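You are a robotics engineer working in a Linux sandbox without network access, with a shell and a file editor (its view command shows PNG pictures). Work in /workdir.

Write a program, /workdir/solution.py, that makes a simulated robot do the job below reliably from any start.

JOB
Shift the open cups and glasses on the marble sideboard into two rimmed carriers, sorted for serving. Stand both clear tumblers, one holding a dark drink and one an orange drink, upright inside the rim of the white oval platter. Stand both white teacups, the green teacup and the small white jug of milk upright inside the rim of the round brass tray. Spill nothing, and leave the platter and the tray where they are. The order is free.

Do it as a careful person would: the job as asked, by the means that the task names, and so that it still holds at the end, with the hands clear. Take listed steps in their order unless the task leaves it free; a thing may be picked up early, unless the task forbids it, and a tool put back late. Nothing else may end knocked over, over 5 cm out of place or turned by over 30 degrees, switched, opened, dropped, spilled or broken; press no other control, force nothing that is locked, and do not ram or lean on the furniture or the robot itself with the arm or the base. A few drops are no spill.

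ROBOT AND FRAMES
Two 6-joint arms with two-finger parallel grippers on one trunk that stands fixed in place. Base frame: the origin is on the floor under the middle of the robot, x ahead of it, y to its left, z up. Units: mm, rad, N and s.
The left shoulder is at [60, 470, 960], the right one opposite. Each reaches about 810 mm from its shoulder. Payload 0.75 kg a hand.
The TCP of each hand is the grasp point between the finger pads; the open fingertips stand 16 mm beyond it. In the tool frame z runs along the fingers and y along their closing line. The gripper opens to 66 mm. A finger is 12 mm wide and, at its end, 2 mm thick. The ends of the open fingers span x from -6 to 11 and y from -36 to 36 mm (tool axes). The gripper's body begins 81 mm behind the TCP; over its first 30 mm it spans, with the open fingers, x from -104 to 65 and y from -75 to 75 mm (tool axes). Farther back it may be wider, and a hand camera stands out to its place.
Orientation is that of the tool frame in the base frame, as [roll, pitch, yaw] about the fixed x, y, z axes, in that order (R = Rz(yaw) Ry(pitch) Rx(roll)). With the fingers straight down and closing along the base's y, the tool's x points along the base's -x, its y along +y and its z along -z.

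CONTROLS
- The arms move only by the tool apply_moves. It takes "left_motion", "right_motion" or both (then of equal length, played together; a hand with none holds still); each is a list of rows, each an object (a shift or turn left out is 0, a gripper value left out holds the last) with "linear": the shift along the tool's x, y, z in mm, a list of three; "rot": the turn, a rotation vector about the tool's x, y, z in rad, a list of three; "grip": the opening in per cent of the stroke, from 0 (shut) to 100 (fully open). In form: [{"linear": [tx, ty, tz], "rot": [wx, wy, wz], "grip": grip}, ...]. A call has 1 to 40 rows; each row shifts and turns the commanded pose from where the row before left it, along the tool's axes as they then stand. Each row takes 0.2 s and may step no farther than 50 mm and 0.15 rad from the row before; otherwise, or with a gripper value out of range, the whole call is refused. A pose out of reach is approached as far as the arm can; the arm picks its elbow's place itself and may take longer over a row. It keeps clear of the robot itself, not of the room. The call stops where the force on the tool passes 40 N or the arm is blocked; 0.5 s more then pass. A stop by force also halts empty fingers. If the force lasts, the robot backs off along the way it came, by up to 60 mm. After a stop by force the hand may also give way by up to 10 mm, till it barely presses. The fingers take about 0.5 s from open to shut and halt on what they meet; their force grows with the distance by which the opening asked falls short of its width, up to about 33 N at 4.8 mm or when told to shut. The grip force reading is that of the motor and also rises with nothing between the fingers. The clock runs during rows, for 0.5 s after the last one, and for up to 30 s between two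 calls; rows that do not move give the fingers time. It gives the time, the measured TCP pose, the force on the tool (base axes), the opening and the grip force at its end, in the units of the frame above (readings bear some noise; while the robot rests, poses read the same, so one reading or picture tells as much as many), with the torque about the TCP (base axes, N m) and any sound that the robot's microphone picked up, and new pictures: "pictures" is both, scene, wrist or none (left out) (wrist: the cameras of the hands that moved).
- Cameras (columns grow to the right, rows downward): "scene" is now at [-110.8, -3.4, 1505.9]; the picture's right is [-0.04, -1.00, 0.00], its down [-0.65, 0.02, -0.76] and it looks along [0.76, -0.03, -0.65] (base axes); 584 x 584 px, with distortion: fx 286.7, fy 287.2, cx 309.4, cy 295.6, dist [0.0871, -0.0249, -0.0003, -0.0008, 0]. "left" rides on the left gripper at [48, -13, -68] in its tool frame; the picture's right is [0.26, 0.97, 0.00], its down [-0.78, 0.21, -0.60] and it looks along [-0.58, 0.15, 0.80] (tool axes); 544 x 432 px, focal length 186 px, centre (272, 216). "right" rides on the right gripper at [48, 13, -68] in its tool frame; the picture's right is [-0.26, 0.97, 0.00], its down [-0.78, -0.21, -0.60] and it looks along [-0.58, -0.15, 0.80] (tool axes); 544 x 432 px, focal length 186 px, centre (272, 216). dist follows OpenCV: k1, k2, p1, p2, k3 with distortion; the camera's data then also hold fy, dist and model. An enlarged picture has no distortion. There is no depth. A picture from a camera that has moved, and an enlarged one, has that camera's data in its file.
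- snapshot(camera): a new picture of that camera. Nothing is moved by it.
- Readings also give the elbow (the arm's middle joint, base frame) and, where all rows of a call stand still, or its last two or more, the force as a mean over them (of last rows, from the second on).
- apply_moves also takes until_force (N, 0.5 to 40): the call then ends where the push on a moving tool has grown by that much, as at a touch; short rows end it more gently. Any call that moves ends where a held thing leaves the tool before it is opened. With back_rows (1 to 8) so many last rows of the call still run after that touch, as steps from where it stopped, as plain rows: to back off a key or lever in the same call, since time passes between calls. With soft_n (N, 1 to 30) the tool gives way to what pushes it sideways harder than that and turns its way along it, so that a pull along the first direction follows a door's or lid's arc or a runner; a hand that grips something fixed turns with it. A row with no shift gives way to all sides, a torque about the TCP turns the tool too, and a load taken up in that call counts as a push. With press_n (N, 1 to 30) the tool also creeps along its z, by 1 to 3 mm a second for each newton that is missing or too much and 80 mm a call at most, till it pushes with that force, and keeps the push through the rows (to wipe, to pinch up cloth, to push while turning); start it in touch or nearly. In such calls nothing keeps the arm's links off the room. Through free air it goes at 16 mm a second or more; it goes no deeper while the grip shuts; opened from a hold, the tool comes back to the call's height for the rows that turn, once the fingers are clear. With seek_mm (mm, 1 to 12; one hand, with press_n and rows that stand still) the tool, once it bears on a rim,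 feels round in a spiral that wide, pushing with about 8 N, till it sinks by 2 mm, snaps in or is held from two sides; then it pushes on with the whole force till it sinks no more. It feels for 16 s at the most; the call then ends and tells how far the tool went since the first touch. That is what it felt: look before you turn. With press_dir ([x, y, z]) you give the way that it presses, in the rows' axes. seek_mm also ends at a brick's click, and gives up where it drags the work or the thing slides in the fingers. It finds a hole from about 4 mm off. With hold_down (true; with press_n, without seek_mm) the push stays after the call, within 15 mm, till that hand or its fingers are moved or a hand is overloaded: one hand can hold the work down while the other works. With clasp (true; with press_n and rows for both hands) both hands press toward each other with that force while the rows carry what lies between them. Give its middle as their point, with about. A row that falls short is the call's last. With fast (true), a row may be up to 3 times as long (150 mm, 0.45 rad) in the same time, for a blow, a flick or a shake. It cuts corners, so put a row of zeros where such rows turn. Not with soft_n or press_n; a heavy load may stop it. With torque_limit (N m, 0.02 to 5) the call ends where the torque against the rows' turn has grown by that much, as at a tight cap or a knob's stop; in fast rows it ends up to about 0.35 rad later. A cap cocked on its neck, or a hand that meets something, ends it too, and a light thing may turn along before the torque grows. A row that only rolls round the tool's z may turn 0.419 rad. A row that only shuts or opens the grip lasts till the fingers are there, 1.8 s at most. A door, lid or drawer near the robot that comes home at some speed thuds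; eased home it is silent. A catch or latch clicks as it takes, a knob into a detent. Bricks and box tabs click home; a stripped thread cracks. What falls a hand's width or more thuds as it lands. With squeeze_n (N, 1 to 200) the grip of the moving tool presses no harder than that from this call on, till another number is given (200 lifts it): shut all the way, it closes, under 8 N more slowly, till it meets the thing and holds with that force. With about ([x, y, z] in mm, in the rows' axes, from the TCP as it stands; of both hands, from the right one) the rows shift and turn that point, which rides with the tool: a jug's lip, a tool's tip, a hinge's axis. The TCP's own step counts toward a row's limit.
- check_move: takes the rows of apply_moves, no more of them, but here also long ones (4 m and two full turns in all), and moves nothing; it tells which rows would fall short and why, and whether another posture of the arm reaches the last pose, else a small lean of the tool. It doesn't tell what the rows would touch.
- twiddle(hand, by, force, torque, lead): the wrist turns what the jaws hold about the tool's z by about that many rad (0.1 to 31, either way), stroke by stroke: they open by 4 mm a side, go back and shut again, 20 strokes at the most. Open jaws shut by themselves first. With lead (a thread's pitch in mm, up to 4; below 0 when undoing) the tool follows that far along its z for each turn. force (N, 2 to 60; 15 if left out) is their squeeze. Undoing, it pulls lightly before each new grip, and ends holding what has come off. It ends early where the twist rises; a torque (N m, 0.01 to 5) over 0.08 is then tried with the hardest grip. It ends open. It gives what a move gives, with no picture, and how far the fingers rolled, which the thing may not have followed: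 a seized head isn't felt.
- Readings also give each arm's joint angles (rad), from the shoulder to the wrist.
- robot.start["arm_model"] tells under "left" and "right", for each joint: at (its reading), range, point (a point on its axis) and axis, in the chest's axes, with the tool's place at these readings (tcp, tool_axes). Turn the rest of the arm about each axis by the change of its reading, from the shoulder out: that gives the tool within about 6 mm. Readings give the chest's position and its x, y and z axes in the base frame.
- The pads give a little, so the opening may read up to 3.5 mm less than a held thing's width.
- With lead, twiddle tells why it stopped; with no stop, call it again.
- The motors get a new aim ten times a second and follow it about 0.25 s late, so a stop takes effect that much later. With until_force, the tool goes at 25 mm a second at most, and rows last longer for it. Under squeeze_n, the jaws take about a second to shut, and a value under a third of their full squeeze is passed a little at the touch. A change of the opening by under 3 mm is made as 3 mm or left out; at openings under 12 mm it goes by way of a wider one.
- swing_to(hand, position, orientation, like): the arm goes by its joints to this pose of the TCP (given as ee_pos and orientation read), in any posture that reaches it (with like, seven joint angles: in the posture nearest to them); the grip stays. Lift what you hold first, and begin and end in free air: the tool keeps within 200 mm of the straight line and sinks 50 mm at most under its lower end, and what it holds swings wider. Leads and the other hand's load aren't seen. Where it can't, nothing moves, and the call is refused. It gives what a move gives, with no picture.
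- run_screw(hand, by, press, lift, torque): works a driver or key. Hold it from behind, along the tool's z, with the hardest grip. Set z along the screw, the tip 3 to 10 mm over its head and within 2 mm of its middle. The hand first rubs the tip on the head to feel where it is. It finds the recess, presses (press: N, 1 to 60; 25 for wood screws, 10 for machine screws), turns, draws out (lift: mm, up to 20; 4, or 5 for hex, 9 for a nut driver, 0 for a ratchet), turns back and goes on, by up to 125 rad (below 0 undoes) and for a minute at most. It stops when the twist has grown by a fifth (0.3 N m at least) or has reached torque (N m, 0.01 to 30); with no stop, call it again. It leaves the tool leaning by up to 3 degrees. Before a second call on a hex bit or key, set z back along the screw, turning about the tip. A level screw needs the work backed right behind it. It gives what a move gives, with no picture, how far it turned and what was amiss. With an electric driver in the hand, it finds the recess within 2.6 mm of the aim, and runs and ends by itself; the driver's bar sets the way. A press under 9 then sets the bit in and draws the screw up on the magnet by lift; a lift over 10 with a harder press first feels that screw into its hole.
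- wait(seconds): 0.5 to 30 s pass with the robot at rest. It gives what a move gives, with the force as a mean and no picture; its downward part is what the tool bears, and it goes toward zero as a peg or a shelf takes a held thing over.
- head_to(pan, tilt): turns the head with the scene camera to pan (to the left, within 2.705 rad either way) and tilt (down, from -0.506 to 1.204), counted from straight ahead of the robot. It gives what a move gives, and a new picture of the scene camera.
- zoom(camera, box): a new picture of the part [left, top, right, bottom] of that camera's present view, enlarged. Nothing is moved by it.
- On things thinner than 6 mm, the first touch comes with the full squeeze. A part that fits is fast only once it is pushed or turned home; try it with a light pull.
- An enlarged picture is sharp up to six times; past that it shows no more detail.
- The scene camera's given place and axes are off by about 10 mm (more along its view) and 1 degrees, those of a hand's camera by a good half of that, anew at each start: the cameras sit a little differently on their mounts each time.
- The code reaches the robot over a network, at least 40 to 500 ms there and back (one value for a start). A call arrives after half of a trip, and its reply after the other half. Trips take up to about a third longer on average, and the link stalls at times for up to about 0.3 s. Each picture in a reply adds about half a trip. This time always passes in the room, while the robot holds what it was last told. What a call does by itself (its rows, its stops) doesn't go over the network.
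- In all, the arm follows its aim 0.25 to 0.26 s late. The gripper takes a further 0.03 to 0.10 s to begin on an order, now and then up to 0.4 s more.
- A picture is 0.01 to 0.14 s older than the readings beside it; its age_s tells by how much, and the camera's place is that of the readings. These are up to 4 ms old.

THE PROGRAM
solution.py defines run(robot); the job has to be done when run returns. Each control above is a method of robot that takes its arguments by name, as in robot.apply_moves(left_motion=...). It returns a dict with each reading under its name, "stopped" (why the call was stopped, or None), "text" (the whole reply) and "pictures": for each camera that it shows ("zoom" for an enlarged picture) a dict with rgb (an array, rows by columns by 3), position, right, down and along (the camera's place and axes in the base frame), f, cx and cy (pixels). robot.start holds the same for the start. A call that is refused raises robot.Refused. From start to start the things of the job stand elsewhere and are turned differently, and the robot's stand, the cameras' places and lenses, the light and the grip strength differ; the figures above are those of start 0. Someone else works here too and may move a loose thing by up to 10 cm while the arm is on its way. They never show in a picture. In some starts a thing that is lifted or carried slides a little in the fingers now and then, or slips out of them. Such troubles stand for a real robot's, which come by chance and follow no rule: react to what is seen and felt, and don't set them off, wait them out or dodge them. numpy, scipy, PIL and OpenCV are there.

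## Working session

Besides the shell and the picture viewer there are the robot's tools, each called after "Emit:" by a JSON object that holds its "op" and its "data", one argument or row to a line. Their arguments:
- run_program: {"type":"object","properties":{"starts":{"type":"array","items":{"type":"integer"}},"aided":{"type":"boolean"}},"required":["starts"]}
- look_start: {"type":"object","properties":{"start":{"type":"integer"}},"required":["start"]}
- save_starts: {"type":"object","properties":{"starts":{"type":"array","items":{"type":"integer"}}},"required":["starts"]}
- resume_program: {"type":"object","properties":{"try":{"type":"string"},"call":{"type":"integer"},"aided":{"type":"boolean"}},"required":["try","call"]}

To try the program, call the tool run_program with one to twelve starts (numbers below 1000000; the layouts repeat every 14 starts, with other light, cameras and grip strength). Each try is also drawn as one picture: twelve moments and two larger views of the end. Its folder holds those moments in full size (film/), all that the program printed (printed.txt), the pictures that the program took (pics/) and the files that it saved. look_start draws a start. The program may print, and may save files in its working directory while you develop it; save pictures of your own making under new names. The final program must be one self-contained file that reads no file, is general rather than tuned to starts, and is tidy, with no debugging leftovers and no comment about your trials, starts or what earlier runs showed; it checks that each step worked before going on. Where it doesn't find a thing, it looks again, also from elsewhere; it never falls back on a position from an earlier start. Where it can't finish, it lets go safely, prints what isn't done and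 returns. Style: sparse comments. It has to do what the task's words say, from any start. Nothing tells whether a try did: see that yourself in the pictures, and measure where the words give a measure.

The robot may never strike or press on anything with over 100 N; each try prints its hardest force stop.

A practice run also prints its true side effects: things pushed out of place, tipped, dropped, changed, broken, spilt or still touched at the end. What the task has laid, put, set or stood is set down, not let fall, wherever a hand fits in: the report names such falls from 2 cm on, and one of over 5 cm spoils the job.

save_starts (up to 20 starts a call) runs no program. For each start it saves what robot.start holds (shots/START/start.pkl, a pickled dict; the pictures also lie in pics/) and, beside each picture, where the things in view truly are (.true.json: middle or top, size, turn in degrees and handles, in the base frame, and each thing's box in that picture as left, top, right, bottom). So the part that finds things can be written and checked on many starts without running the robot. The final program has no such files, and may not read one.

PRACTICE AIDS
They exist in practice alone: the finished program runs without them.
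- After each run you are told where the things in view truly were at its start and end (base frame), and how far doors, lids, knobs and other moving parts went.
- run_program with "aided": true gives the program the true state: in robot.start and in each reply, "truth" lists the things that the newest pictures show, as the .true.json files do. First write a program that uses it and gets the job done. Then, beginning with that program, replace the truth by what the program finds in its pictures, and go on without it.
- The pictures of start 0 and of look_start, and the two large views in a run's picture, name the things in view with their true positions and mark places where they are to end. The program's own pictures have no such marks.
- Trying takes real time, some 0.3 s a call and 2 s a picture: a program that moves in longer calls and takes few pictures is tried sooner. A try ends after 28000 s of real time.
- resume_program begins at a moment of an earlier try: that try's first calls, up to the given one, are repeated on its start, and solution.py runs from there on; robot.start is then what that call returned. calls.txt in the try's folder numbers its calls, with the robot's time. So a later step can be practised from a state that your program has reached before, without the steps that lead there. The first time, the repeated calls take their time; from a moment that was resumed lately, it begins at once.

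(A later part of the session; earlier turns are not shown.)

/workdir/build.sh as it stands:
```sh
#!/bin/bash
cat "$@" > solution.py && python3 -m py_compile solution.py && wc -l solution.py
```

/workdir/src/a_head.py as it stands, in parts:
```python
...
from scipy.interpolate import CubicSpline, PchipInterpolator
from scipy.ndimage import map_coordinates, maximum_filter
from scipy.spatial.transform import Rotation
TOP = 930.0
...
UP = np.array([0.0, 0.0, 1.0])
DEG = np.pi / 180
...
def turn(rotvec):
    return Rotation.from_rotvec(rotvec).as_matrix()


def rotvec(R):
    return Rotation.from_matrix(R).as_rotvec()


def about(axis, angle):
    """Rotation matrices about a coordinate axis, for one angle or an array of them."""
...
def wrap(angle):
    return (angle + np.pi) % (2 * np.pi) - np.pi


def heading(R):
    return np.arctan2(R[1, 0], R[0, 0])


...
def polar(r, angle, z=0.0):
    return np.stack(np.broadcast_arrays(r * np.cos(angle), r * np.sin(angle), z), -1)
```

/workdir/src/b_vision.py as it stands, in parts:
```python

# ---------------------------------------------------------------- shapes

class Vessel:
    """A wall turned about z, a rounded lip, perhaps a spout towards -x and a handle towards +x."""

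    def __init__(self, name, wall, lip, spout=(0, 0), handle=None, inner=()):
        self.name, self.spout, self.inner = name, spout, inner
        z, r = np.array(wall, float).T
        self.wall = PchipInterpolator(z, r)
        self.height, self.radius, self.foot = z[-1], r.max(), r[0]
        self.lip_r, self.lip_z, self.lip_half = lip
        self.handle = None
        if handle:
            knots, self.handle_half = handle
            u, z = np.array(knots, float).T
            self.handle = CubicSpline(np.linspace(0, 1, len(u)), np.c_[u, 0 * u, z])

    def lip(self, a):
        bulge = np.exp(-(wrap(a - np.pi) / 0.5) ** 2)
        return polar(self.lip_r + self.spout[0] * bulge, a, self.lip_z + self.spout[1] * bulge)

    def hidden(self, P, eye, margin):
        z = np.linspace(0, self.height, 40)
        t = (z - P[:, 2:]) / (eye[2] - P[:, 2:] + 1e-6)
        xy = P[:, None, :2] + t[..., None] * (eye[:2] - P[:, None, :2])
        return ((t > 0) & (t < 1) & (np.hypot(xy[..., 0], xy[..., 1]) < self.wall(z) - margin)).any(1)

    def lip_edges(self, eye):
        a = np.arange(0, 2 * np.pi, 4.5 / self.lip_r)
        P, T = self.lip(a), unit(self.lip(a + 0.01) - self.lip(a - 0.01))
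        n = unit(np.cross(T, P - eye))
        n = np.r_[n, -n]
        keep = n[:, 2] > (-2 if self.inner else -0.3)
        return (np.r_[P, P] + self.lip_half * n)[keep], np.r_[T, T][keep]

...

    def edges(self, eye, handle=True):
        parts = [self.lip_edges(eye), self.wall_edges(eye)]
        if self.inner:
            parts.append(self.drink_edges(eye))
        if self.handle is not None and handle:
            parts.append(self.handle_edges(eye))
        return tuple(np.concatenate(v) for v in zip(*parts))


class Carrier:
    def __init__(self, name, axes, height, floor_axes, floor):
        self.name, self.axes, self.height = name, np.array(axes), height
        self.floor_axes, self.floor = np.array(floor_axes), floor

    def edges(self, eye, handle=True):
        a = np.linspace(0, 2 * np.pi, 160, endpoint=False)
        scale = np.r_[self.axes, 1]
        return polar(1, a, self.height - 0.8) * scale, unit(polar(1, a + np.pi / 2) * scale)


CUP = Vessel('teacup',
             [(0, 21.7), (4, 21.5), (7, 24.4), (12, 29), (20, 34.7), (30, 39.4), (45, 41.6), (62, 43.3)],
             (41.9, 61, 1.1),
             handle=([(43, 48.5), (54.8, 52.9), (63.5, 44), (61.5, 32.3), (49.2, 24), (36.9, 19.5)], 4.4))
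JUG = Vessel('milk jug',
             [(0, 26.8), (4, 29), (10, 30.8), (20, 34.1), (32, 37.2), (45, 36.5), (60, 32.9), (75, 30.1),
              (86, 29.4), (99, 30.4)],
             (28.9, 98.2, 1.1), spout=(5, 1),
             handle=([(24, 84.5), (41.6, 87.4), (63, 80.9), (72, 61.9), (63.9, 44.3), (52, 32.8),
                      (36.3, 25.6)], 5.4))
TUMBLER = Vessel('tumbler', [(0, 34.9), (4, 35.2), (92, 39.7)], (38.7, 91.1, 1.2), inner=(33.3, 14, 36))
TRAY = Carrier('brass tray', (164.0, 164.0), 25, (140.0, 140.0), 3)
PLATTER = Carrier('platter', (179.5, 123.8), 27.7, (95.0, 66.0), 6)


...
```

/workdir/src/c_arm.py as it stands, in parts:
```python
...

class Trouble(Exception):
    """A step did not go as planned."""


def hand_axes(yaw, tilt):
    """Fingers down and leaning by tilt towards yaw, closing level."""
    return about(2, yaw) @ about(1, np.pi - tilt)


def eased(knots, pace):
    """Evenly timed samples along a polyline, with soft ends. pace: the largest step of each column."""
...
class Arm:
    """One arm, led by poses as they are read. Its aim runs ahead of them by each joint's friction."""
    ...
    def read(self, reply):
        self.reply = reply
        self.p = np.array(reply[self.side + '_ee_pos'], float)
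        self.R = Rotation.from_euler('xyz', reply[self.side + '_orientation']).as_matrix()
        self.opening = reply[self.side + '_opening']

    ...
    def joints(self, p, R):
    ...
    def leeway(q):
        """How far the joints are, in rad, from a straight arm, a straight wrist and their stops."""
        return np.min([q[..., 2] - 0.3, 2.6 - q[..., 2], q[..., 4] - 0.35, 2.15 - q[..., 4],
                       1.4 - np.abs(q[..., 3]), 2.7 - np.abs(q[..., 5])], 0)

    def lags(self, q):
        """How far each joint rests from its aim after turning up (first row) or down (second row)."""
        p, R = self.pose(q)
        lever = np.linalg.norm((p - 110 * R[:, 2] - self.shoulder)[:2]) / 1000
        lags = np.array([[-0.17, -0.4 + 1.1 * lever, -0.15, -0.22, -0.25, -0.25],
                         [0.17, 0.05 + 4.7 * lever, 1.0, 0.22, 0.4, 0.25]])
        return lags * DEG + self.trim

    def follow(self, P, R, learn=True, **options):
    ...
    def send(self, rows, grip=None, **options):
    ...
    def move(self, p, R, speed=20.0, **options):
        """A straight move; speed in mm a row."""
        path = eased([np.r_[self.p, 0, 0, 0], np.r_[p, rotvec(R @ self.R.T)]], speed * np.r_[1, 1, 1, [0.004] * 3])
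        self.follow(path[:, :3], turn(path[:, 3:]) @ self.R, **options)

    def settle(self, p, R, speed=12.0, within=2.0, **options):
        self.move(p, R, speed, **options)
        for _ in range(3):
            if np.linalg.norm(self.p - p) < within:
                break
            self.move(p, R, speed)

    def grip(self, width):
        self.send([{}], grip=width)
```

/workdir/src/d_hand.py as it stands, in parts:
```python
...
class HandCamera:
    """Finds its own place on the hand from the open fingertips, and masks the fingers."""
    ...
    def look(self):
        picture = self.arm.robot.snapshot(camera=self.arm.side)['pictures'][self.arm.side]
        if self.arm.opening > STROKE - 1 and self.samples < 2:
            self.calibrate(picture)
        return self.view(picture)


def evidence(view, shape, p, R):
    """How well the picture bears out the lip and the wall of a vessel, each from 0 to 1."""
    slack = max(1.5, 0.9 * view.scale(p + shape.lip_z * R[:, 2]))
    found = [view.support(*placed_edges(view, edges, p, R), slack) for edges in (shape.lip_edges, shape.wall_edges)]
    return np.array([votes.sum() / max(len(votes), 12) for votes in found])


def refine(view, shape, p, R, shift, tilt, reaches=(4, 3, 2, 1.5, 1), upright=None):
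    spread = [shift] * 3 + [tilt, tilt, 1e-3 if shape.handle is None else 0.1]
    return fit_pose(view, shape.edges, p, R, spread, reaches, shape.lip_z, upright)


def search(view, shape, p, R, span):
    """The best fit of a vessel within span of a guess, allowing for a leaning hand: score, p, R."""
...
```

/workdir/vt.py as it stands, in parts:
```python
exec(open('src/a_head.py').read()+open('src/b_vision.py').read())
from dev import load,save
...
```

View /tmp/m.png

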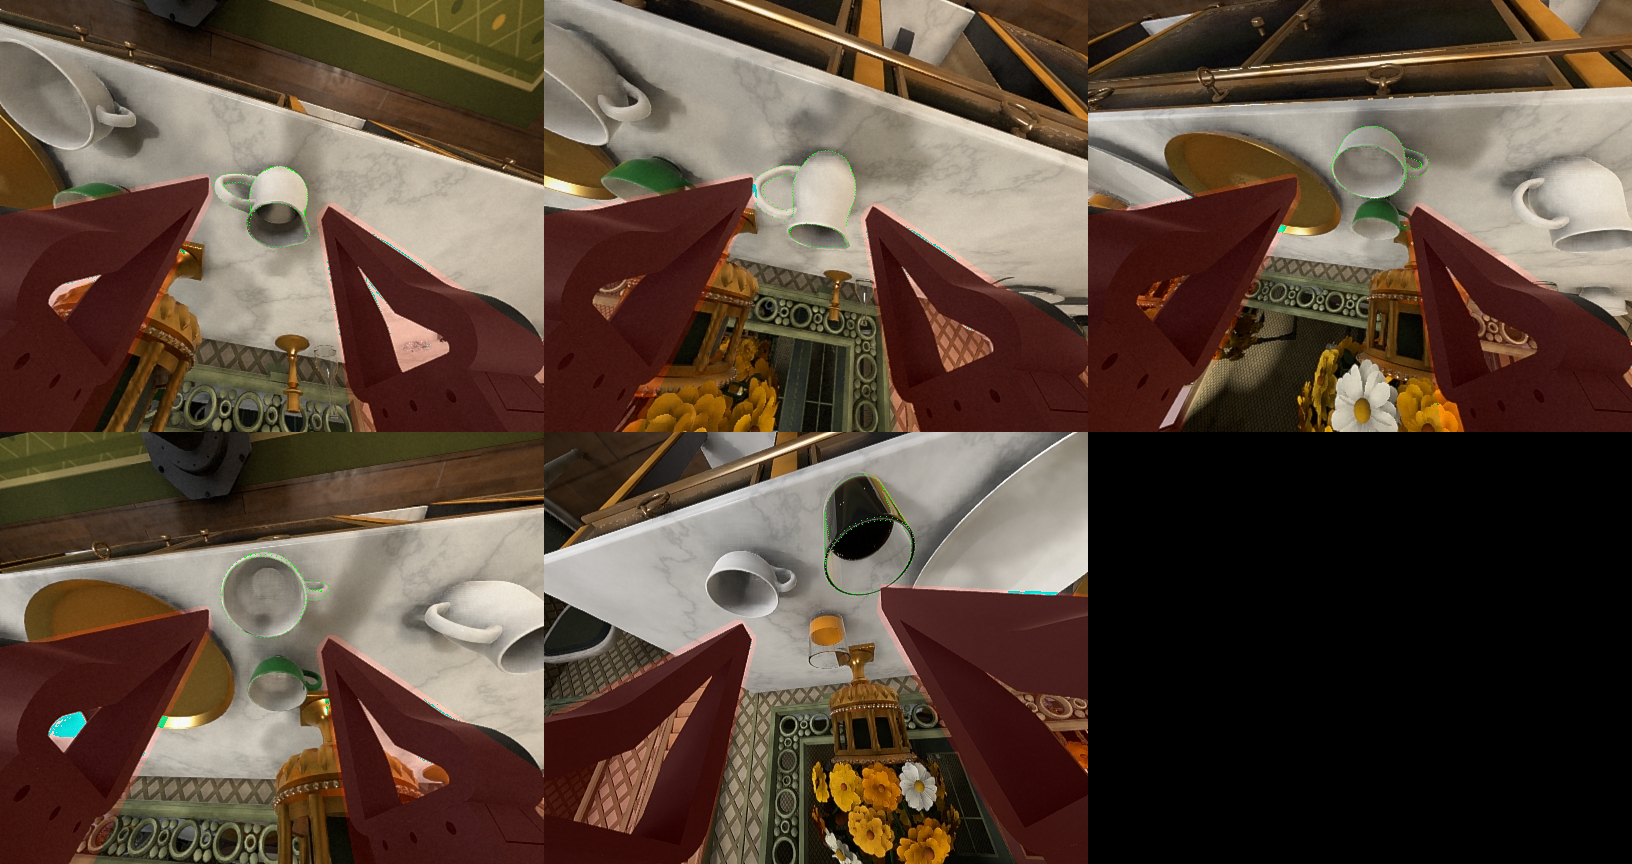

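```bash
cd /workdir && python3 - <<'E'
s=open('src/b_vision.py').read()
s=s.replace('''class Vessel:
    """A wall turned about z, a rounded lip, perhaps a spout towards -x and a handle towards +x."""

    def __init__(self, name, wall, lip, spout=(0, 0), handle=None, inner=()):
        self.name, self.spout, self.inner = name, spout, inner
        z, r = np.array(wall, float).T
        self.wall = PchipInterpolator(z, r)
        self.height, self.radius, self.foot = z[-1], r.max(), r[0]
        self.lip_r, self.lip_z, self.lip_half = lip
        self.handle = None
        if handle:
            knots, self.handle_half = handle
            u, z = np.array(knots, float).T
            self.handle = CubicSpline(np.linspace(0, 1, len(u)), np.c_[u, 0 * u, z])
''','''class Solid:
    """A body turned about z, given by (height, radius) pairs from its foot up."""

    def __init__(self, name, wall):
        z, r = np.array(wall, float).T
        self.name, self.wall = name, PchipInterpolator(z, r)
        self.height, self.radius, self.foot = z[-1], r.max(), r[0]
        self.field = distance_field(lambda r, z: (z <= self.height) & (r <= self.wall(z.clip(0, self.height))))

    def distance(self, P):
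        return look_up(self.field, np.hypot(P[..., 0], P[..., 1]), P[..., 2])

    def depth(self, P, eye):
        """How deep each sight line from the eye through P runs into the body, and where along it."""
        z = np.linspace(0, self.height, 40)
        t = (z - P[:, 2:]) / (eye[2] - P[:, 2:] + 1e-6)
        xy = P[:, None, :2] + t[..., None] * (eye[:2] - P[:, None, :2])
        return self.wall(z) - np.hypot(xy[..., 0], xy[..., 1]), t


class Vessel(Solid):
    """It has a rounded lip, perhaps a spout towards -x and a handle towards +x."""

    def __init__(self, name, wall, lip, pinch, spout=(0, 0), handle=None, inner=()):
        super().__init__(name, wall)
        self.spout, self.inner, self.handle = spout, inner, None
        self.lip_r, self.lip_z, self.lip_half = lip
        self.pinch_depth, self.pinch_lean = pinch
        z, a = np.linspace(0, self.height, 5)[:, None], np.arange(12) * np.pi / 6
        self.skin = polar(self.wall(z), a, z).reshape(-1, 3)
        if handle:
            knots, self.handle_half = handle
            u, z = np.array(knots, float).T
            self.handle = CubicSpline(np.linspace(0, 1, len(u)), np.c_[u, 0 * u, z])
            self.loop = self.handle(np.linspace(0.2, 0.8, 4))
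            self.skin = np.r_[self.skin, self.loop + [self.handle_half, 0, 0]]

    def distance(self, P):
        body = super().distance(P)
        if self.handle is None:
            return body
        return np.minimum(body, np.linalg.norm(P[..., None, :] - self.loop, axis=-1).min(-1) - self.handle_half - 2)
''')
a=s.index("    def hidden(self");b=s.index("    def lip_edges")
s=s[:a]+'''    def hidden(self, P, eye, margin):
        depth, t = self.depth(P, eye)
        return ((t > 0) & (t < 1) & (depth > margin)).any(1)

'''+s[b:]
a=s.index("class Carrier:");b=s.index("    def edges(self, eye, handle=True):\n        a = np.linspace(0, 2 * np.pi, 160")
s=s[:a]+'''class Carrier:
    """An oval dish; flat is the share of its width that its level floor takes up."""

    def __init__(self, name, axes, height, floor, flat):
        self.name, self.axes, self.height, self.floor, self.flat = name, np.array(axes), height, floor, flat
        r_rim = min(axes)
        self.field = distance_field(
            lambda r, z: (r <= r_rim + 1) & (z <= np.interp(r, [flat * r_rim, r_rim], [floor, height])))

    def share(self, P):
        return np.linalg.norm(P[..., :2] / self.axes, axis=-1)

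    def distance(self, P):
        return look_up(self.field, self.share(P) * self.axes.min(), P[..., 2])

'''+s[b:]
s=s.replace("(41.9, 61, 1.1),\n","(41.9, 61, 1.1), (18, 5 * DEG),\n").replace("(28.9, 98.2, 1.1), spout","(28.9, 98.2, 1.1), (18, 3 * DEG), spout").replace("(38.7, 91.1, 1.2), inner","(38.7, 91.1, 1.2), (22, 3 * DEG),\n                 inner")
s=s.replace("25, (140.0, 140.0), 3)","25, 3, 0.85)").replace("27.7, (95.0, 66.0), 6)\n",'''27.7, 6, 0.53)
WIDE_URN = Solid('wide urn', [(0, 56), (14, 54), (30, 22), (80, 16), (92, 50), (115, 88), (140, 99), (236, 100),
                              (245, 150), (280, 173), (340, 179), (400, 155), (460, 95), (480, 20)])
TALL_URN = Solid('tall urn', [(0, 53), (14, 51), (30, 22), (85, 15), (97, 45), (120, 76), (145, 86), (246, 88),
                              (255, 115), (290, 138), (350, 146), (420, 137), (480, 98), (510, 20)])
''')
s=s.replace('''# ---------------------------------------------------------------- shapes

''','''# ---------------------------------------------------------------- shapes

def distance_field(inside):
    body = inside(*np.mgrid[0:330.0, -30:600.0])
    return (distance_transform_edt(~body) - distance_transform_edt(body)).astype(np.float32)


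def look_up(field, r, z):
    return field[r.clip(0, len(field) - 1).astype(int), (z + 30.5).clip(0, field.shape[1] - 1).astype(int)]


''')
open('src/b_vision.py','w').write(s)
s=open('src/a_head.py').read()
s=s.replace("import map_coordinates, maximum_filter","import distance_transform_edt, map_coordinates, maximum_filter")
open('src/a_head.py','w').write(s)
s=open('src/c_arm.py').read()
s=s.replace("1.4 - np.abs(q[..., 3])","2.0 - np.abs(q[..., 3])")
s=s.replace('''    def lags(self, q):''','''    def balls(self, p, R, opening):
        """Middles and radii of balls that cover fingers, hand and forearm; the finger balls come first."""
        fingers = [(x, side * (opening / 2 + y), z, r) for side in (-1, 1) for x, y, z, r in FINGER_BALLS]
        hand = np.array(fingers + HAND_BALLS)
        wrist, elbow = p - self.hand * R[..., 2], self.elbow(self.joints(p, R))
        forearm = wrist[..., None, :] + np.array([[0.15], [0.35], [0.6], [0.85]]) * (elbow - wrist)[..., None, :]
        middles = p[..., None, :] + hand[:, :3] @ np.swapaxes(R, -1, -2)
        return np.concatenate([middles, forearm], -2), np.r_[hand[:, 3], 42, 40, 30, 32]

    def lags(self, q):''')
s=s.replace('''class Trouble(''','''FINGER_BALLS = [(2, 1.5, 11, 6), (1.5, 4.5, 0, 8.5), (0, 8, -14, 12), (0, 12, -30, 16), (12, 15, -52, 18),
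                (-12, 15, -52, 18), (0, 14, -70, 22)]
HAND_BALLS = ([(x, y, -90, 19) for x in (-14, 14) for y in (-60, -30, 0, 30, 60)]
              + [(0, 0, -120, 34), (0, 0, -160, 33), (0, 0, -200, 38), (55, 0, -76, 24), (-48, 0, -130, 20),
                 (-83, 0, -119, 31)])


class Trouble(''')
open('src/c_arm.py','w').write(s)
E
cat > x2.py <<'E'


import pickle
np.set_printoptions(precision=1,suppress=True,linewidth=200)
class Thing:
    def __init__(s,shape,p,R): s.shape,s.p,s.R=shape,np.array(p,float),R
    def distance(s,P): return s.shape.distance((P-s.p)@s.R)
def pinch(shape,phi,side,tilt,depth,lean_):
    R=turn(polar(lean_,phi+np.pi/2))@hand_axes(phi+side*np.pi/2,tilt)
    z=shape.height-depth/2
    return polar(shape.wall(z)-1.3,phi,z)-R@[2,0,16-depth/2/np.cos(tilt)],R
def things_of(truth):
    T=[]
    for t in truth:
        n=t['name'];y=(t.get('yaw') or 0)*DEG;c=np.array(t.get('centre',t.get('top')),float);c[2]=TOP
        if n=='teacup': T.append(Thing(CUP,c-polar(13,y),about(2,y)))
        elif n=='milk jug': T.append(Thing(JUG,c-polar(20,y),about(2,y)))
        elif n=='tumbler': T.append(Thing(TUMBLER,c,np.eye(3)))
        elif n=='platter':
            T+=[Thing(PLATTER,c,about(2,y)),Thing(TRAY,c+[-15,300,0],np.eye(3)),Thing(WIDE_URN,c+[115,625,0],np.eye(3)),Thing(TALL_URN,c+[230,-220,0],np.eye(3))]
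    return T
def park(arm,az=60):
    d=arm.p-arm.shoulder;a=np.arctan2(d[1],d[0]);yaw=heading(arm.R@about(1,np.pi))
    knots=[[np.hypot(*d[:2]),a,arm.p[2],yaw],[175,a,1140,a],[175,arm.sign*az*DEG,1140,arm.sign*az*DEG]]
    r,a,z,yaw=eased(knots,[35,.12,35,.12]).T
    arm.follow(polar(r,a,z)+arm.shoulder*[1,1,0],hand_axes(yaw,0.))
def run(robot):
    arms={s:Arm(robot,s) for s in('left','right')};cams={}
    for s,a in arms.items():
        a.read(robot.start);cams[s]=HandCamera(a);a.send([{}]);park(a)
    r=robot.head_to(pan=0,tilt=.72);tr=r['truth'];tr=tr['things'] if isinstance(tr,dict) else tr
    for pan in(.5,-.5):
        t=robot.head_to(pan=pan,tilt=.72)['truth'];tr=tr+[x for x in(t['things'] if isinstance(t,dict) else t) if x not in tr and not any(x.get('centre',x.get('top'))==y.get('centre',y.get('top')) for y in tr)]
    T=things_of(tr)
    log=[]
    def tru(th):
        t=robot.snapshot(camera='scene')['truth'];t=t['things'] if isinstance(t,dict) else t
        t=[x for x in t if x['name']==th.shape.name]
        if not t: return None
        x=min(t,key=lambda x:np.linalg.norm(np.array(x['centre'][:2])-th.p[:2]));return x['centre'],x['tilt'],x['yaw']
    for side,shape,cases in(('right',TUMBLER,((0,22),(25,22),(40,22),(25,32))),('right',CUP,((20,18),(40,18),(50,15))),('left',JUG,((15,18),(35,16)))):
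        arm,cam=arms[side],cams[side]
        th=min([t for t in T if t.shape is shape and t.p[1]*arm.sign>0],key=lambda t:t.p[0]);others=[t for t in T if t is not th]
        robot.head_to(pan=.5*arm.sign,tilt=.72);park(arm,0)
        for tilt,depth in cases:
            best=None
            for phi in np.arange(0,360,10)*DEG:
                if shape.handle is not None and (abs(wrap(phi))<55*DEG or(shape is JUG and abs(wrap(phi))>130*DEG)): continue
                for sd in(-1,1):
                    g,G=pinch(shape,phi,sd,tilt*DEG,depth,shape.pinch_lean);p,R=th.p+th.R@g,th.R@G
                    P=np.array([p,p+45*UP-40*R[:,2]]);RR=np.array([R,R]);q=arm.joints(P,RR);c,rad=arm.balls(P,RR,36)
                    cl=min((o.distance(c)-rad).min() for o in others);sc=min(cl,30)-10*abs(q[0,5])-10*abs(q[0,3])
                    if arm.leeway(q).min()>0 and(best is None or sc>best[0]): best=(sc,g,G,p,R,cl)
            if best is None or best[5]<8: print('skip',shape.name,tilt);continue
            _,g,G,p,R,cl=best
            hov=p+45*UP-40*R[:,2]
            try:
                arm.move(np.r_[hov[:2]-30*R[:2,2],max(hov[2]+20,1070)],R,25,grip=66);arm.move(hov,R)
                sc,q,Q=search(cam.look(),shape,th.p,th.R,35);q0=q
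                R=Q@G;arm.settle(q+Q@g+(depth+12)*Q[:,2],R,grip=34)
                v=cam.look();q,Q=refine(v,shape,q,Q,6,2*DEG);e1=evidence(v,shape,q,Q);q1=q
                R=Q@G;arm.settle(q+Q@g,R,8,1.5)
                v=cam.look();q,Q=refine(v,shape,q,Q,4,2*DEG);e2=evidence(v,shape,q,Q)
                print(f'== {shape.name} tilt {tilt} depth {depth} cl {cl:.0f} score {sc:.2f}',(10*e1),(10*e2),'drift',q0-th.p,q1-q0,q-q1,'lean',rotvec(Q@th.R.T)/DEG,'miss',arm.R.T@(arm.p-q-Q@g))
                h,H=arm.R.T@(q-arm.p),arm.R.T@Q;p0,R0=arm.p,arm.R
                def inhand(tag):
                    v=cam.look();q,Q=refine(v,shape,arm.p+arm.R@h,arm.R@H,6,6*DEG,(6,4,3,2,1.5,1))
                    lip=shape.lip_z*UP
                    print('  ',tag,'open',arm.opening,'F',arm.reply[side+'_gripper_force'],'ev',10*evidence(v,shape,q,Q),'lip',R0@(arm.R.T@(q+Q@lip-arm.p)-h-H@lip),'rot',R0@rotvec(arm.R.T@Q@H.T)/DEG,'true',tru(th),'off',arm.p-p0)
                arm.grip(0);inhand('shut')
                arm.load=1;arm.move(p0+30*UP,R0,8);inhand('up')
                arm.move(p0+30*UP+[-25,-arm.sign*25,0],R0,30);arm.move(p0+30*UP,R0,30);inhand('moved')
                arm.move(p0+8*UP,R0,8);zs=[]
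                for k in range(5):
                    z=arm.p[2];arm.aim=(arm.aim[0]-4*UP,arm.aim[1]);arm.send([{'linear':(arm.aim[1].T@(-4*UP)).tolist()}]);zs.append((round(arm.p[2]-p0[2],1),arm.reply[side+'_force'][2]))
                print('   down',zs);arm.grip(30);print('   after',tru(th),arm.p-p0)
                arm.move(arm.p+45*UP,arm.R,10)
            except Trouble as e:
                print(e);arm.grip(30);arm.move(arm.p+60*UP,arm.R,10)
        arm.move(np.r_[arm.p[:2]-40*arm.R[:2,2],1090],arm.R);a=np.arctan2(*(arm.p-arm.shoulder)[1::-1]);arm.move(polar(200,a,1140)+arm.shoulder*[1,1,0],hand_axes(a,0.),25)
E
./build.sh src/a_head.py src/b_vision.py src/c_arm.py src/d_hand.py x2.py && python3 -c "import solution"
```

```text
677 solution.py
```

Emit:
{"op": "run_program", "data": {
  "starts": [3],
  "aided": true
}}

```text
start 3: the program ran to its end; ended at 302 s after 267 calls; force stops 0; side effects: none; picture: runs/009_start3/film.png
truly, at the start (base frame, mm): tumbler middle [590.0, -451.0, 976.0], turned 153.0 degrees; platter top [535.0, -160.0, 936.0], turned 0.0 degrees; tumbler middle [447.0, -347.0, 976.0], turned -172.0 degrees; teacup middle [397.0, -566.0, 961.0], turned -143.0 degrees; brass tray top [520.0, 140.0, 933.0], turned -90.0 degrees; teacup middle [403.0, 421.0, 961.0], turned 55.0 degrees; teacup middle [530.0, 392.0, 961.0], turned 90.0 degrees; milk jug middle [501.0, 656.0, 980.0], turned 46.0 degrees; brass tray middle [520.0, 140.0, 943.0], turned -90.0 degrees; silk daisy middle [547.0, 407.0, 1181.0], turned -90.0 degrees; silk marigold middle [588.0, 369.0, 1181.0], turned -90.0 degrees; candle drawer ring middle [352.0, -645.0, 832.0], turned to 0.0 degrees (shut 0.0, open 120.0); drawer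 key middle [365.0, 90.0, 842.0], turned to -0.0 degrees (shut 0.0, open 90.0); silk marigold middle [570.0, 394.0, 1212.0], turned -90.0 degrees; silk marigold middle [546.0, 459.0, 1181.0], turned -90.0 degrees; silk marigold middle [609.0, 358.0, 1205.0], turned -90.0 degrees
truly, at the end (base frame, mm): tumbler middle [590.0, -451.0, 976.0], turned 153.0 degrees; platter top [535.0, -160.0, 936.0], turned 0.0 degrees; tumbler middle [454.0, -346.0, 976.0], turned -175.0 degrees; teacup middle [404.0, -560.0, 961.0], turned -142.0 degrees; brass tray top [520.0, 140.0, 933.0], turned -90.0 degrees; teacup middle [403.0, 421.0, 961.0], turned 55.0 degrees; teacup middle [530.0, 392.0, 961.0], turned 90.0 degrees; milk jug middle [497.0, 662.0, 980.0], turned 41.0 degrees; silk marigold middle [551.0, 531.0, 1183.0], turned -90.0 degrees; silk marigold middle [546.0, 459.0, 1181.0], turned -90.0 degrees; silk marigold middle [545.0, 486.0, 1219.0], turned -90.0 degrees; silk daisy middle [547.0, 407.0, 1181.0], turned -90.0 degrees; silk marigold middle [583.0, 564.0, 1183.0], turned -90.0 degrees; silk marigold middle [572.0, 537.0, 1217.0], turned -90.0 degrees; candle drawer ring middle [352.0, -645.0, 832.0], turned to 0.0 degrees (shut 0.0, open 120.0); silver drawer ring middle [352.0, 385.0, 832.0], turned to 0.0 degrees (shut 0.0, open 120.0)
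truly, parts that move: candle drawer ring turns from 0 (shut) to 120 (open) degrees: 0 at the start, 0 to 0 on the way, 0 at the end; drawer key turns from 0 (shut) to 90 (open) degrees: -0 at the start, -0 to -0 on the way, -0 at the end; linen drawer ring turns from 0 (shut) to 120 (open) degrees: 0 at the start, 0 to 0 on the way, 0 at the end; silver drawer ring turns from 0 (shut) to 120 (open) degrees: 0 at the start, 0 to 0 on the way, 0 at the end; silver drawer ring turns from 0 (shut) to 120 (open) degrees: 0 at the start, 0 to 0 on the way, 0 at the end; silver drawer ring turns from 0 (shut) to 120 (open) degrees: 0 at the start, 0 to 0 on the way, 0 at the end; candle drawer slides from 0 (shut) to 400 (open) mm: 0 at the start, 0 to 0 on the way, 0 at the end; linen drawer slides from 0 (shut) to 400 (open) mm: 0 at the start, 0 to 0 on the way, 0 at the end
loat64(2.9), 5.0), (np.float64(-1.1), 6.0), (np.float64(-1.2), 11.4), (np.float64(-1.7), 14.8), (np.float64(-2.1), 19.3)]
   after ([404.0, -565.0, 961.0], 0, -138.0) [ 1.8  0.7 -1.8]
== teacup tilt 50 depth 15 cl 52 score 0.81 [7.7 7.6] [8.9 7.3] drift [ 3.2  1.2 -1.8] [ 1.5 -1.2  0.9] [-1.  -1.5 -0.2] lean [0.1 1.4 6. ] miss [ 1.   0.5 -1.3]
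   shut open 6.2 F 21.4 ev [7.8 7.2] lip [-2.8  4.1  1.6] rot [-2.5 -1.8 -3.9] true ([402.0, -562.0, 962.0], 3, -142.0) off [-0.1 -0.1 -0.2]
   up open 5.5 F 20.9 ev [4.3 4.4] lip [-1.9  5.  -0.8] rot [-0.6  1.3  5.6] true ([404.0, -560.0, 986.0], 4, -142.0) off [ 1.2  0.1 28.8]
   moved open 5.5 F 21.1 ev [3.9 4. ] lip [-1.8  5.  -0.7] rot [-0.6  1.8  0.5] true ([402.0, -559.0, 984.0], 4, -142.0) off [-0.4  0.8 26.8]
   down [(np.float64(4.5), 9.2), (np.float64(3.4), 10.1), (np.float64(1.9), 9.9), (np.float64(0.6), 13.3), (np.float64(0.2), 14.4)]
   after ([404.0, -560.0, 961.0], 0, -142.0) [ 1.4  1.1 -0.6]
== milk jug tilt 15 depth 18 cl 31 score 0.68 [3.5 6.6] [6.3 8.4] drift [9.4 1.  0.3] [-2.2  1.5  3.3] [-0.9  0.6  1.3] lean [-0.  -3.   3.8] miss [-0.5 -2.4  1.1]
   shut open 4.3 F 21.2 ev [6.4 8.4] lip [ 2.  -1.2 -0.8] rot [ 0.   1.4 -0.7] true ([502.0, 655.0, 981.0], 2, 45.0) off [-0.1  0.2  1.2]
   up open 4.2 F 20.6 ev [6.3 7.8] lip [ 1.4 -1.8 -2.5] rot [3.1 1.9 0.3] true ([499.0, 655.0, 1006.0], 5, 44.0) off [-1.  -1.3 27.3]
   moved open 4.2 F 21.5 ev [6.6 7.3] lip [ 1.3 -1.8 -2.7] rot [3.2 1.9 0.5] true ([501.0, 656.0, 1009.0], 5, 44.0) off [ 0.3 -1.1 29.8]
   down [(np.float64(3.9), 4.7), (np.float64(2.5), 9.7), (np.float64(1.2), 13.8), (np.float64(0.4), 15.9), (np.float64(-0.4), 17.3)]
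   after ([497.0, 660.0, 980.0], 0, 46.0) [-4.2  3.5 -5.6]
== milk jug tilt 35 depth 16 cl 55 score 0.76 [7.  8.9] [7.4 9. ] drift [3.8 4.3 6.8] [-1.7  2.6 -0.3] [-1.3  1.5 -0.6] lean [-1.8 -2.  -3.3] miss [ 0.8 -1.8 -0.2]
   shut open 5.7 F 20.8 ev [6.4 9.2] lip [-1.6 -1.6  0.9] rot [-0.1 -0.8 -1.4] true ([497.0, 658.0, 981.0], 1, 41.0) off [ 0.2 -0.1 -0.3]
   up open 5.7 F 21.3 ev [7.3 8.9] lip [-1.6 -2.  -0.5] rot [ 2.5 -0.9 -0.5] true ([496.0, 661.0, 1004.0], 2, 42.0) off [-0.5  0.7 24.1]
   moved open 5.7 F 20.9 ev [7.1 8.2] lip [-1.5 -0.7 -0.5] rot [ 1.5 -0.9 -2.5] true ([497.0, 660.0, 1005.0], 2, 42.0) off [-0.1 -0.3 24.5]
   down [(np.float64(1.5), 5.3), (np.float64(0.4), 9.5), (np.float64(-0.4), 12.2), (np.float64(-0.9), 16.6), (np.float64(-1.0), 19.2)]
   after ([497.0, 662.0, 980.0], 0, 41.0) [-1.5  3.  -9.4]
```

```bash
cd /workdir; sed 's/np.float64//g' runs/009_start3/printed.txt | head -48; ls runs/009_start3/pics | grep -E '(left|right).png' | tr '\n' ' '
```

```text
== tumbler tilt 0 depth 22 cl 55 score 0.94 [7.5 6.7] [6.9 7.5] drift [ 6.  10.8 -1. ] [ 1.7  1.3 -1.2] [-2.  -1.7  2.1] lean [ 5.3 -3.2 -0. ] miss [-1.1  1.   1.7]
   shut open 3.6 F 20.7 ev [7.3 8.8] lip [ 1.1 -0.2  3.6] rot [0.3 3.6 0. ] true ([448.0, -344.0, 978.0], 3, -175.0) off [ 0.5 -0.5  0.2]
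   up open 3.6 F 20.7 ev [7.6 8.1] lip [ 0.8 -0.1  3.8] rot [0.1 2.  0. ] true ([447.0, -343.0, 1005.0], 3, -175.0) off [ 0.4 -0.1 27. ]
   moved open 3.6 F 20.6 ev [7.3 8.3] lip [ 1.  -0.1  3.5] rot [0.1 3.4 0. ] true ([449.0, -344.0, 1005.0], 3, -175.0) off [ 1.1 -0.9 27.1]
   down [((3.2), 2.0), ((0.5), 2.0), ((-0.6), 11.2), ((-0.7), 14.7), ((-0.8), 17.0)]
   after ([447.0, -343.0, 976.0], 0, -174.0) [ 1.5 -1.2 -0.6]
== tumbler tilt 25 depth 22 cl 91 score 0.80 [8.2 8.3] [6.9 8.5] drift [1.5 8.9 0.3] [-0.  -2.   0.9] [-0.4 -0.4  0.4] lean [ 2.  -0.5 -0. ] miss [-0.7  1.1  0.9]
   shut open 4.8 F 21.2 ev [7.1 9.2] lip [ 0.4 -0.6 -0.8] rot [-0.   0.4  0. ] true ([448.0, -343.0, 976.0], 0, -175.0) off [ 0.6 -0.5  0.1]
   up open 4.8 F 21.1 ev [6.9 8.9] lip [ 0.1 -0.4 -1.3] rot [-0.8 -0.  -0. ] true ([447.0, -346.0, 1003.0], 1, -175.0) off [ 0.  -2.3 26.8]
   moved open 4.8 F 21.1 ev [6.6 8.9] lip [ 0.  -0.4 -1.4] rot [-0.9 -0.2  0. ] true ([449.0, -345.0, 1004.0], 1, -174.0) off [ 1.6 -0.8 28.6]
   down [((3.0), 3.1), ((0.4), 5.9), ((0.1), 10.5), ((-0.2), 17.2), ((-0.3), 20.5)]
   after ([450.0, -342.0, 976.0], 0, -173.0) [ 3.3  0.7 -0.3]
== tumbler tilt 40 depth 22 cl 78 score 0.79 [8.2 7.9] [4.9 8. ] drift [4.4 6.8 0.8] [ 0.2 -1.8 -0.4] [ 0.4 -0.6  1.4] lean [ 1.5 -1.4  0. ] miss [0.3 1.  0.9]
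   shut open 6.4 F 20.9 ev [5.7 8.9] lip [-1.8 -2.2  0.8] rot [1.5 0.2 0. ] true ([447.0, -344.0, 978.0], 3, -169.0) off [-0.3 -0.2 -1. ]
   up open 6.3 F 21.1 ev [5.7 8.5] lip [-1.2 -0.6  0.1] rot [-1.2 -1.1 -0. ] true ([448.0, -345.0, 1003.0], 2, -170.0) off [-1.3 -0.1 26.2]
   moved open 6.3 F 21.1 ev [6.2 8.3] lip [-1.2 -0.6  0.2] rot [-1.1 -1.1 -0. ] true ([452.0, -345.0, 1004.0], 3, -170.0) off [ 2.7  0.3 26.8]
   down [((5.1), 3.9), ((0.6), 3.5), ((0.2), 12.4), ((0.1), 18.1), ((0.2), 22.0)]
   after ([453.0, -345.0, 976.0], 0, -175.0) [ 1.5 -2.1  0.6]
== tumbler tilt 25 depth 32 cl 86 score 0.81 [8.3 8.3] [7.2 9. ] drift [7.7 5.8 0.5] [ 0.2 -1.8  0.7] [-0.3 -0.8  0.5] lean [ 2.1 -0.6  0. ] miss [-1.6  1.5 -0.8]
   shut open 5.9 F 21.2 ev [6.5 9.2] lip [ 0.5 -0.6 -0.8] rot [-0.   0.6  0. ] true ([454.0, -346.0, 976.0], 0, -176.0) off [ 0.3 -0.1  0.4]
   up open 5.9 F 21.2 ev [6.8 9.1] lip [ 0.4 -0.7 -0.7] rot [0.  0.6 0. ] true ([453.0, -347.0, 1004.0], 1, -176.0) off [ 0.2 -0.3 28.1]
   moved open 5.9 F 21.3 ev [6.8 9.2] lip [ 0.4 -0.7 -0.7] rot [0.  0.5 0. ] true ([455.0, -347.0, 1004.0], 1, -176.0) off [ 1.2 -0.6 27.5]
   down [((3.3), 3.8), ((0.3), 3.7), ((0.0), 14.8), ((-0.1), 17.0), ((-0.2), 20.0)]
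   after ([454.0, -346.0, 976.0], 0, -175.0) [ 1.3 -0.3 -0.1]
== teacup tilt 20 depth 18 cl 71 score 0.88 [7.6 9.8] [8.  9.8] drift [ 1.3  4.3 -1.2] [ 0.3 -2.2  0.4] [-0.5 -0.3  0.7] lean [ 2.3 -0.7  3. ] miss [-0.1  0.3  2.1]
   shut open 4.3 F 21.0 ev [8.6 9.8] lip [ 2.9  1.4 -0.1] rot [-0.2  1.2 -5.7] true ([400.0, -566.0, 961.0], 1, -139.0) off [-0.3 -0.6  0. ]
   up open 4.1 F 21.1 ev [8.9 9.2] lip [ 2.2  0.8 -3.2] rot [3.3 0.2 2.5] true ([398.0, -564.0, 985.0], 4, -141.0) off [-0.9  0.1 27.1]
   moved open 4.1 F 21.2 ev [8.9 9.2] lip [ 2.   0.8 -3.1] rot [3.5 0.2 2.5] true ([399.0, -564.0, 985.0], 4, -140.0) off [ 0.   0.6 27.1]
   down [((4.4), 7.3), ((1.2), 9.4), ((-0.4), 15.9), ((-1.0), 19.9), ((-1.7), 23.4)]
   after ([402.0, -566.0, 961.0], 0, -139.0) [ 3.3  1.6 -1.2]
== teacup tilt 40 depth 18 cl 79 score 0.86 [7.2 8.3] [8.1 7.5] drift [ 4.9  2.9 -0.7] [-0.8 -2.2  0.3] [-0.6 -1.3  0.7] lean [ 0.3 -0.3 -4.9] miss [ 0.3  0.2 -0.1]
   shut open 3.8 F 20.3 ev [8.4 7.7] lip [-0.4  3.   1.7] rot [-1.1 -0.4 -0.7] true ([401.0, -563.0, 962.0], 1, -140.0) off [ 0.   0.3 -1.2]
   up open 3.6 F 21.3 ev [8.4 6.7] lip [-0.2  2.4  1. ] rot [-0.6 -0.2 -1.6] true ([401.0, -563.0, 990.0], 1, -140.0) off [-0.1  0.4 27.4]
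   moved open 3.6 F 21.3 ev [9.  6.9] lip [-0.3  2.5  0.9] rot [-0.5 -0.3 -1.4] true ([401.0, -566.0, 990.0], 1, -140.0) off [-0.4 -2.5 27.4]
   down [((2.9), 5.0), ((-1.1), 6.0), ((-1.2), 11.4), ((-1.7), 14.8), ((-2.1), 19.3)]
   after ([404.0, -565.0, 961.0], 0, -138.0) [ 1.8  0.7 -1.8]
== teacup tilt 50 depth 15 cl 52 score 0.81 [7.7 7.6] [8.9 7.3] drift [ 3.2  1.2 -1.8] [ 1.5 -1.2  0.9] [-1.  -1.5 -0.2] lean [0.1 1.4 6. ] miss [ 1.   0.5 -1.3]
   shut open 6.2 F 21.4 ev [7.8 7.2] lip [-2.8  4.1  1.6] rot [-2.5 -1.8 -3.9] true ([402.0, -562.0, 962.0], 3, -142.0) off [-0.1 -0.1 -0.2]
   up open 5.5 F 20.9 ev [4.3 4.4] lip [-1.9  5.  -0.8] rot [-0.6  1.3  5.6] true ([404.0, -560.0, 986.0], 4, -142.0) off [ 1.2  0.1 28.8]
   moved open 5.5 F 21.1 ev [3.9 4. ] lip [-1.8  5.  -0.7] rot [-0.6  1.8  0.5] true ([402.0, -559.0, 984.0], 4, -142.0) off [-0.4  0.8 26.8]
   down [((4.5), 9.2), ((3.4), 10.1), ((1.9), 9.9), ((0.6), 13.3), ((0.2), 14.4)]
   after ([404.0, -560.0, 961.0], 0, -142.0) [ 1.4  1.1 -0.6]
== milk jug tilt 15 depth 18 cl 31 score 0.68 [3.5 6.6] [6.3 8.4] drift [9.4 1.  0.3] [-2.2  1.5  3.3] [-0.9  0.6  1.3] lean [-0.  -3.   3.8] miss [-0.5 -2.4  1.1]
   shut open 4.3 F 21.2 ev [6.4 8.4] lip [ 2.  -1.2 -0.8] rot [ 0.   1.4 -0.7] true ([502.0, 655.0, 981.0], 2, 45.0) off [-0.1  0.2  1.2]
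   up open 4.2 F 20.6 ev [6.3 7.8] lip [ 1.4 -1.8 -2.5] rot [3.1 1.9 0.3] true ([499.0, 655.0, 1006.0], 5, 44.0) off [-1.  -1.3 27.3]
   moved open 4.2 F 21.5 ev [6.6 7.3] lip [ 1.3 -1.8 -2.7] rot [3.2 1.9 0.5] true ([501.0, 656.0, 1009.0], 5, 44.0) off [ 0.3 -1.1 29.8]
   down [((3.9), 4.7), ((2.5), 9.7), ((1.2), 13.8), ((0.4), 15.9), ((-0.4), 17.3)]
   after ([497.0, 660.0, 980.0], 0, 46.0) [-4.2  3.5 -5.6]
000_left.png 000_right.png 016_right.png 020_right.png 025_right.png 027_right.png 030_right.png 034_right.png 049_right.png 051_right.png 055_right.png 057_right.png 060_right.png 064_right.png 079_right.png 082_right.png 085_right.png 087_right.png 090_right.png 094_right.png 108_right.png 111_right.png 116_right.png 119_right.png 122_right.png 126_right.png 144_right.png 147_right.png 150_right.png 152_right.png 155_right.png 159_right.png 172_right.png 174_right.png 177_right.png 179_right.png 182_right.png 186_right.png 199_right.png 201_right.png 204_right.png 206_right.png 209_right.png 213_right.png 230_left.png 233_left.png 236_left.png 238_left.png 241_left.png 245_left.png 258_left.png 262_left.png 265_left.png 267_left.png 270_left.png 274_left.png 
```

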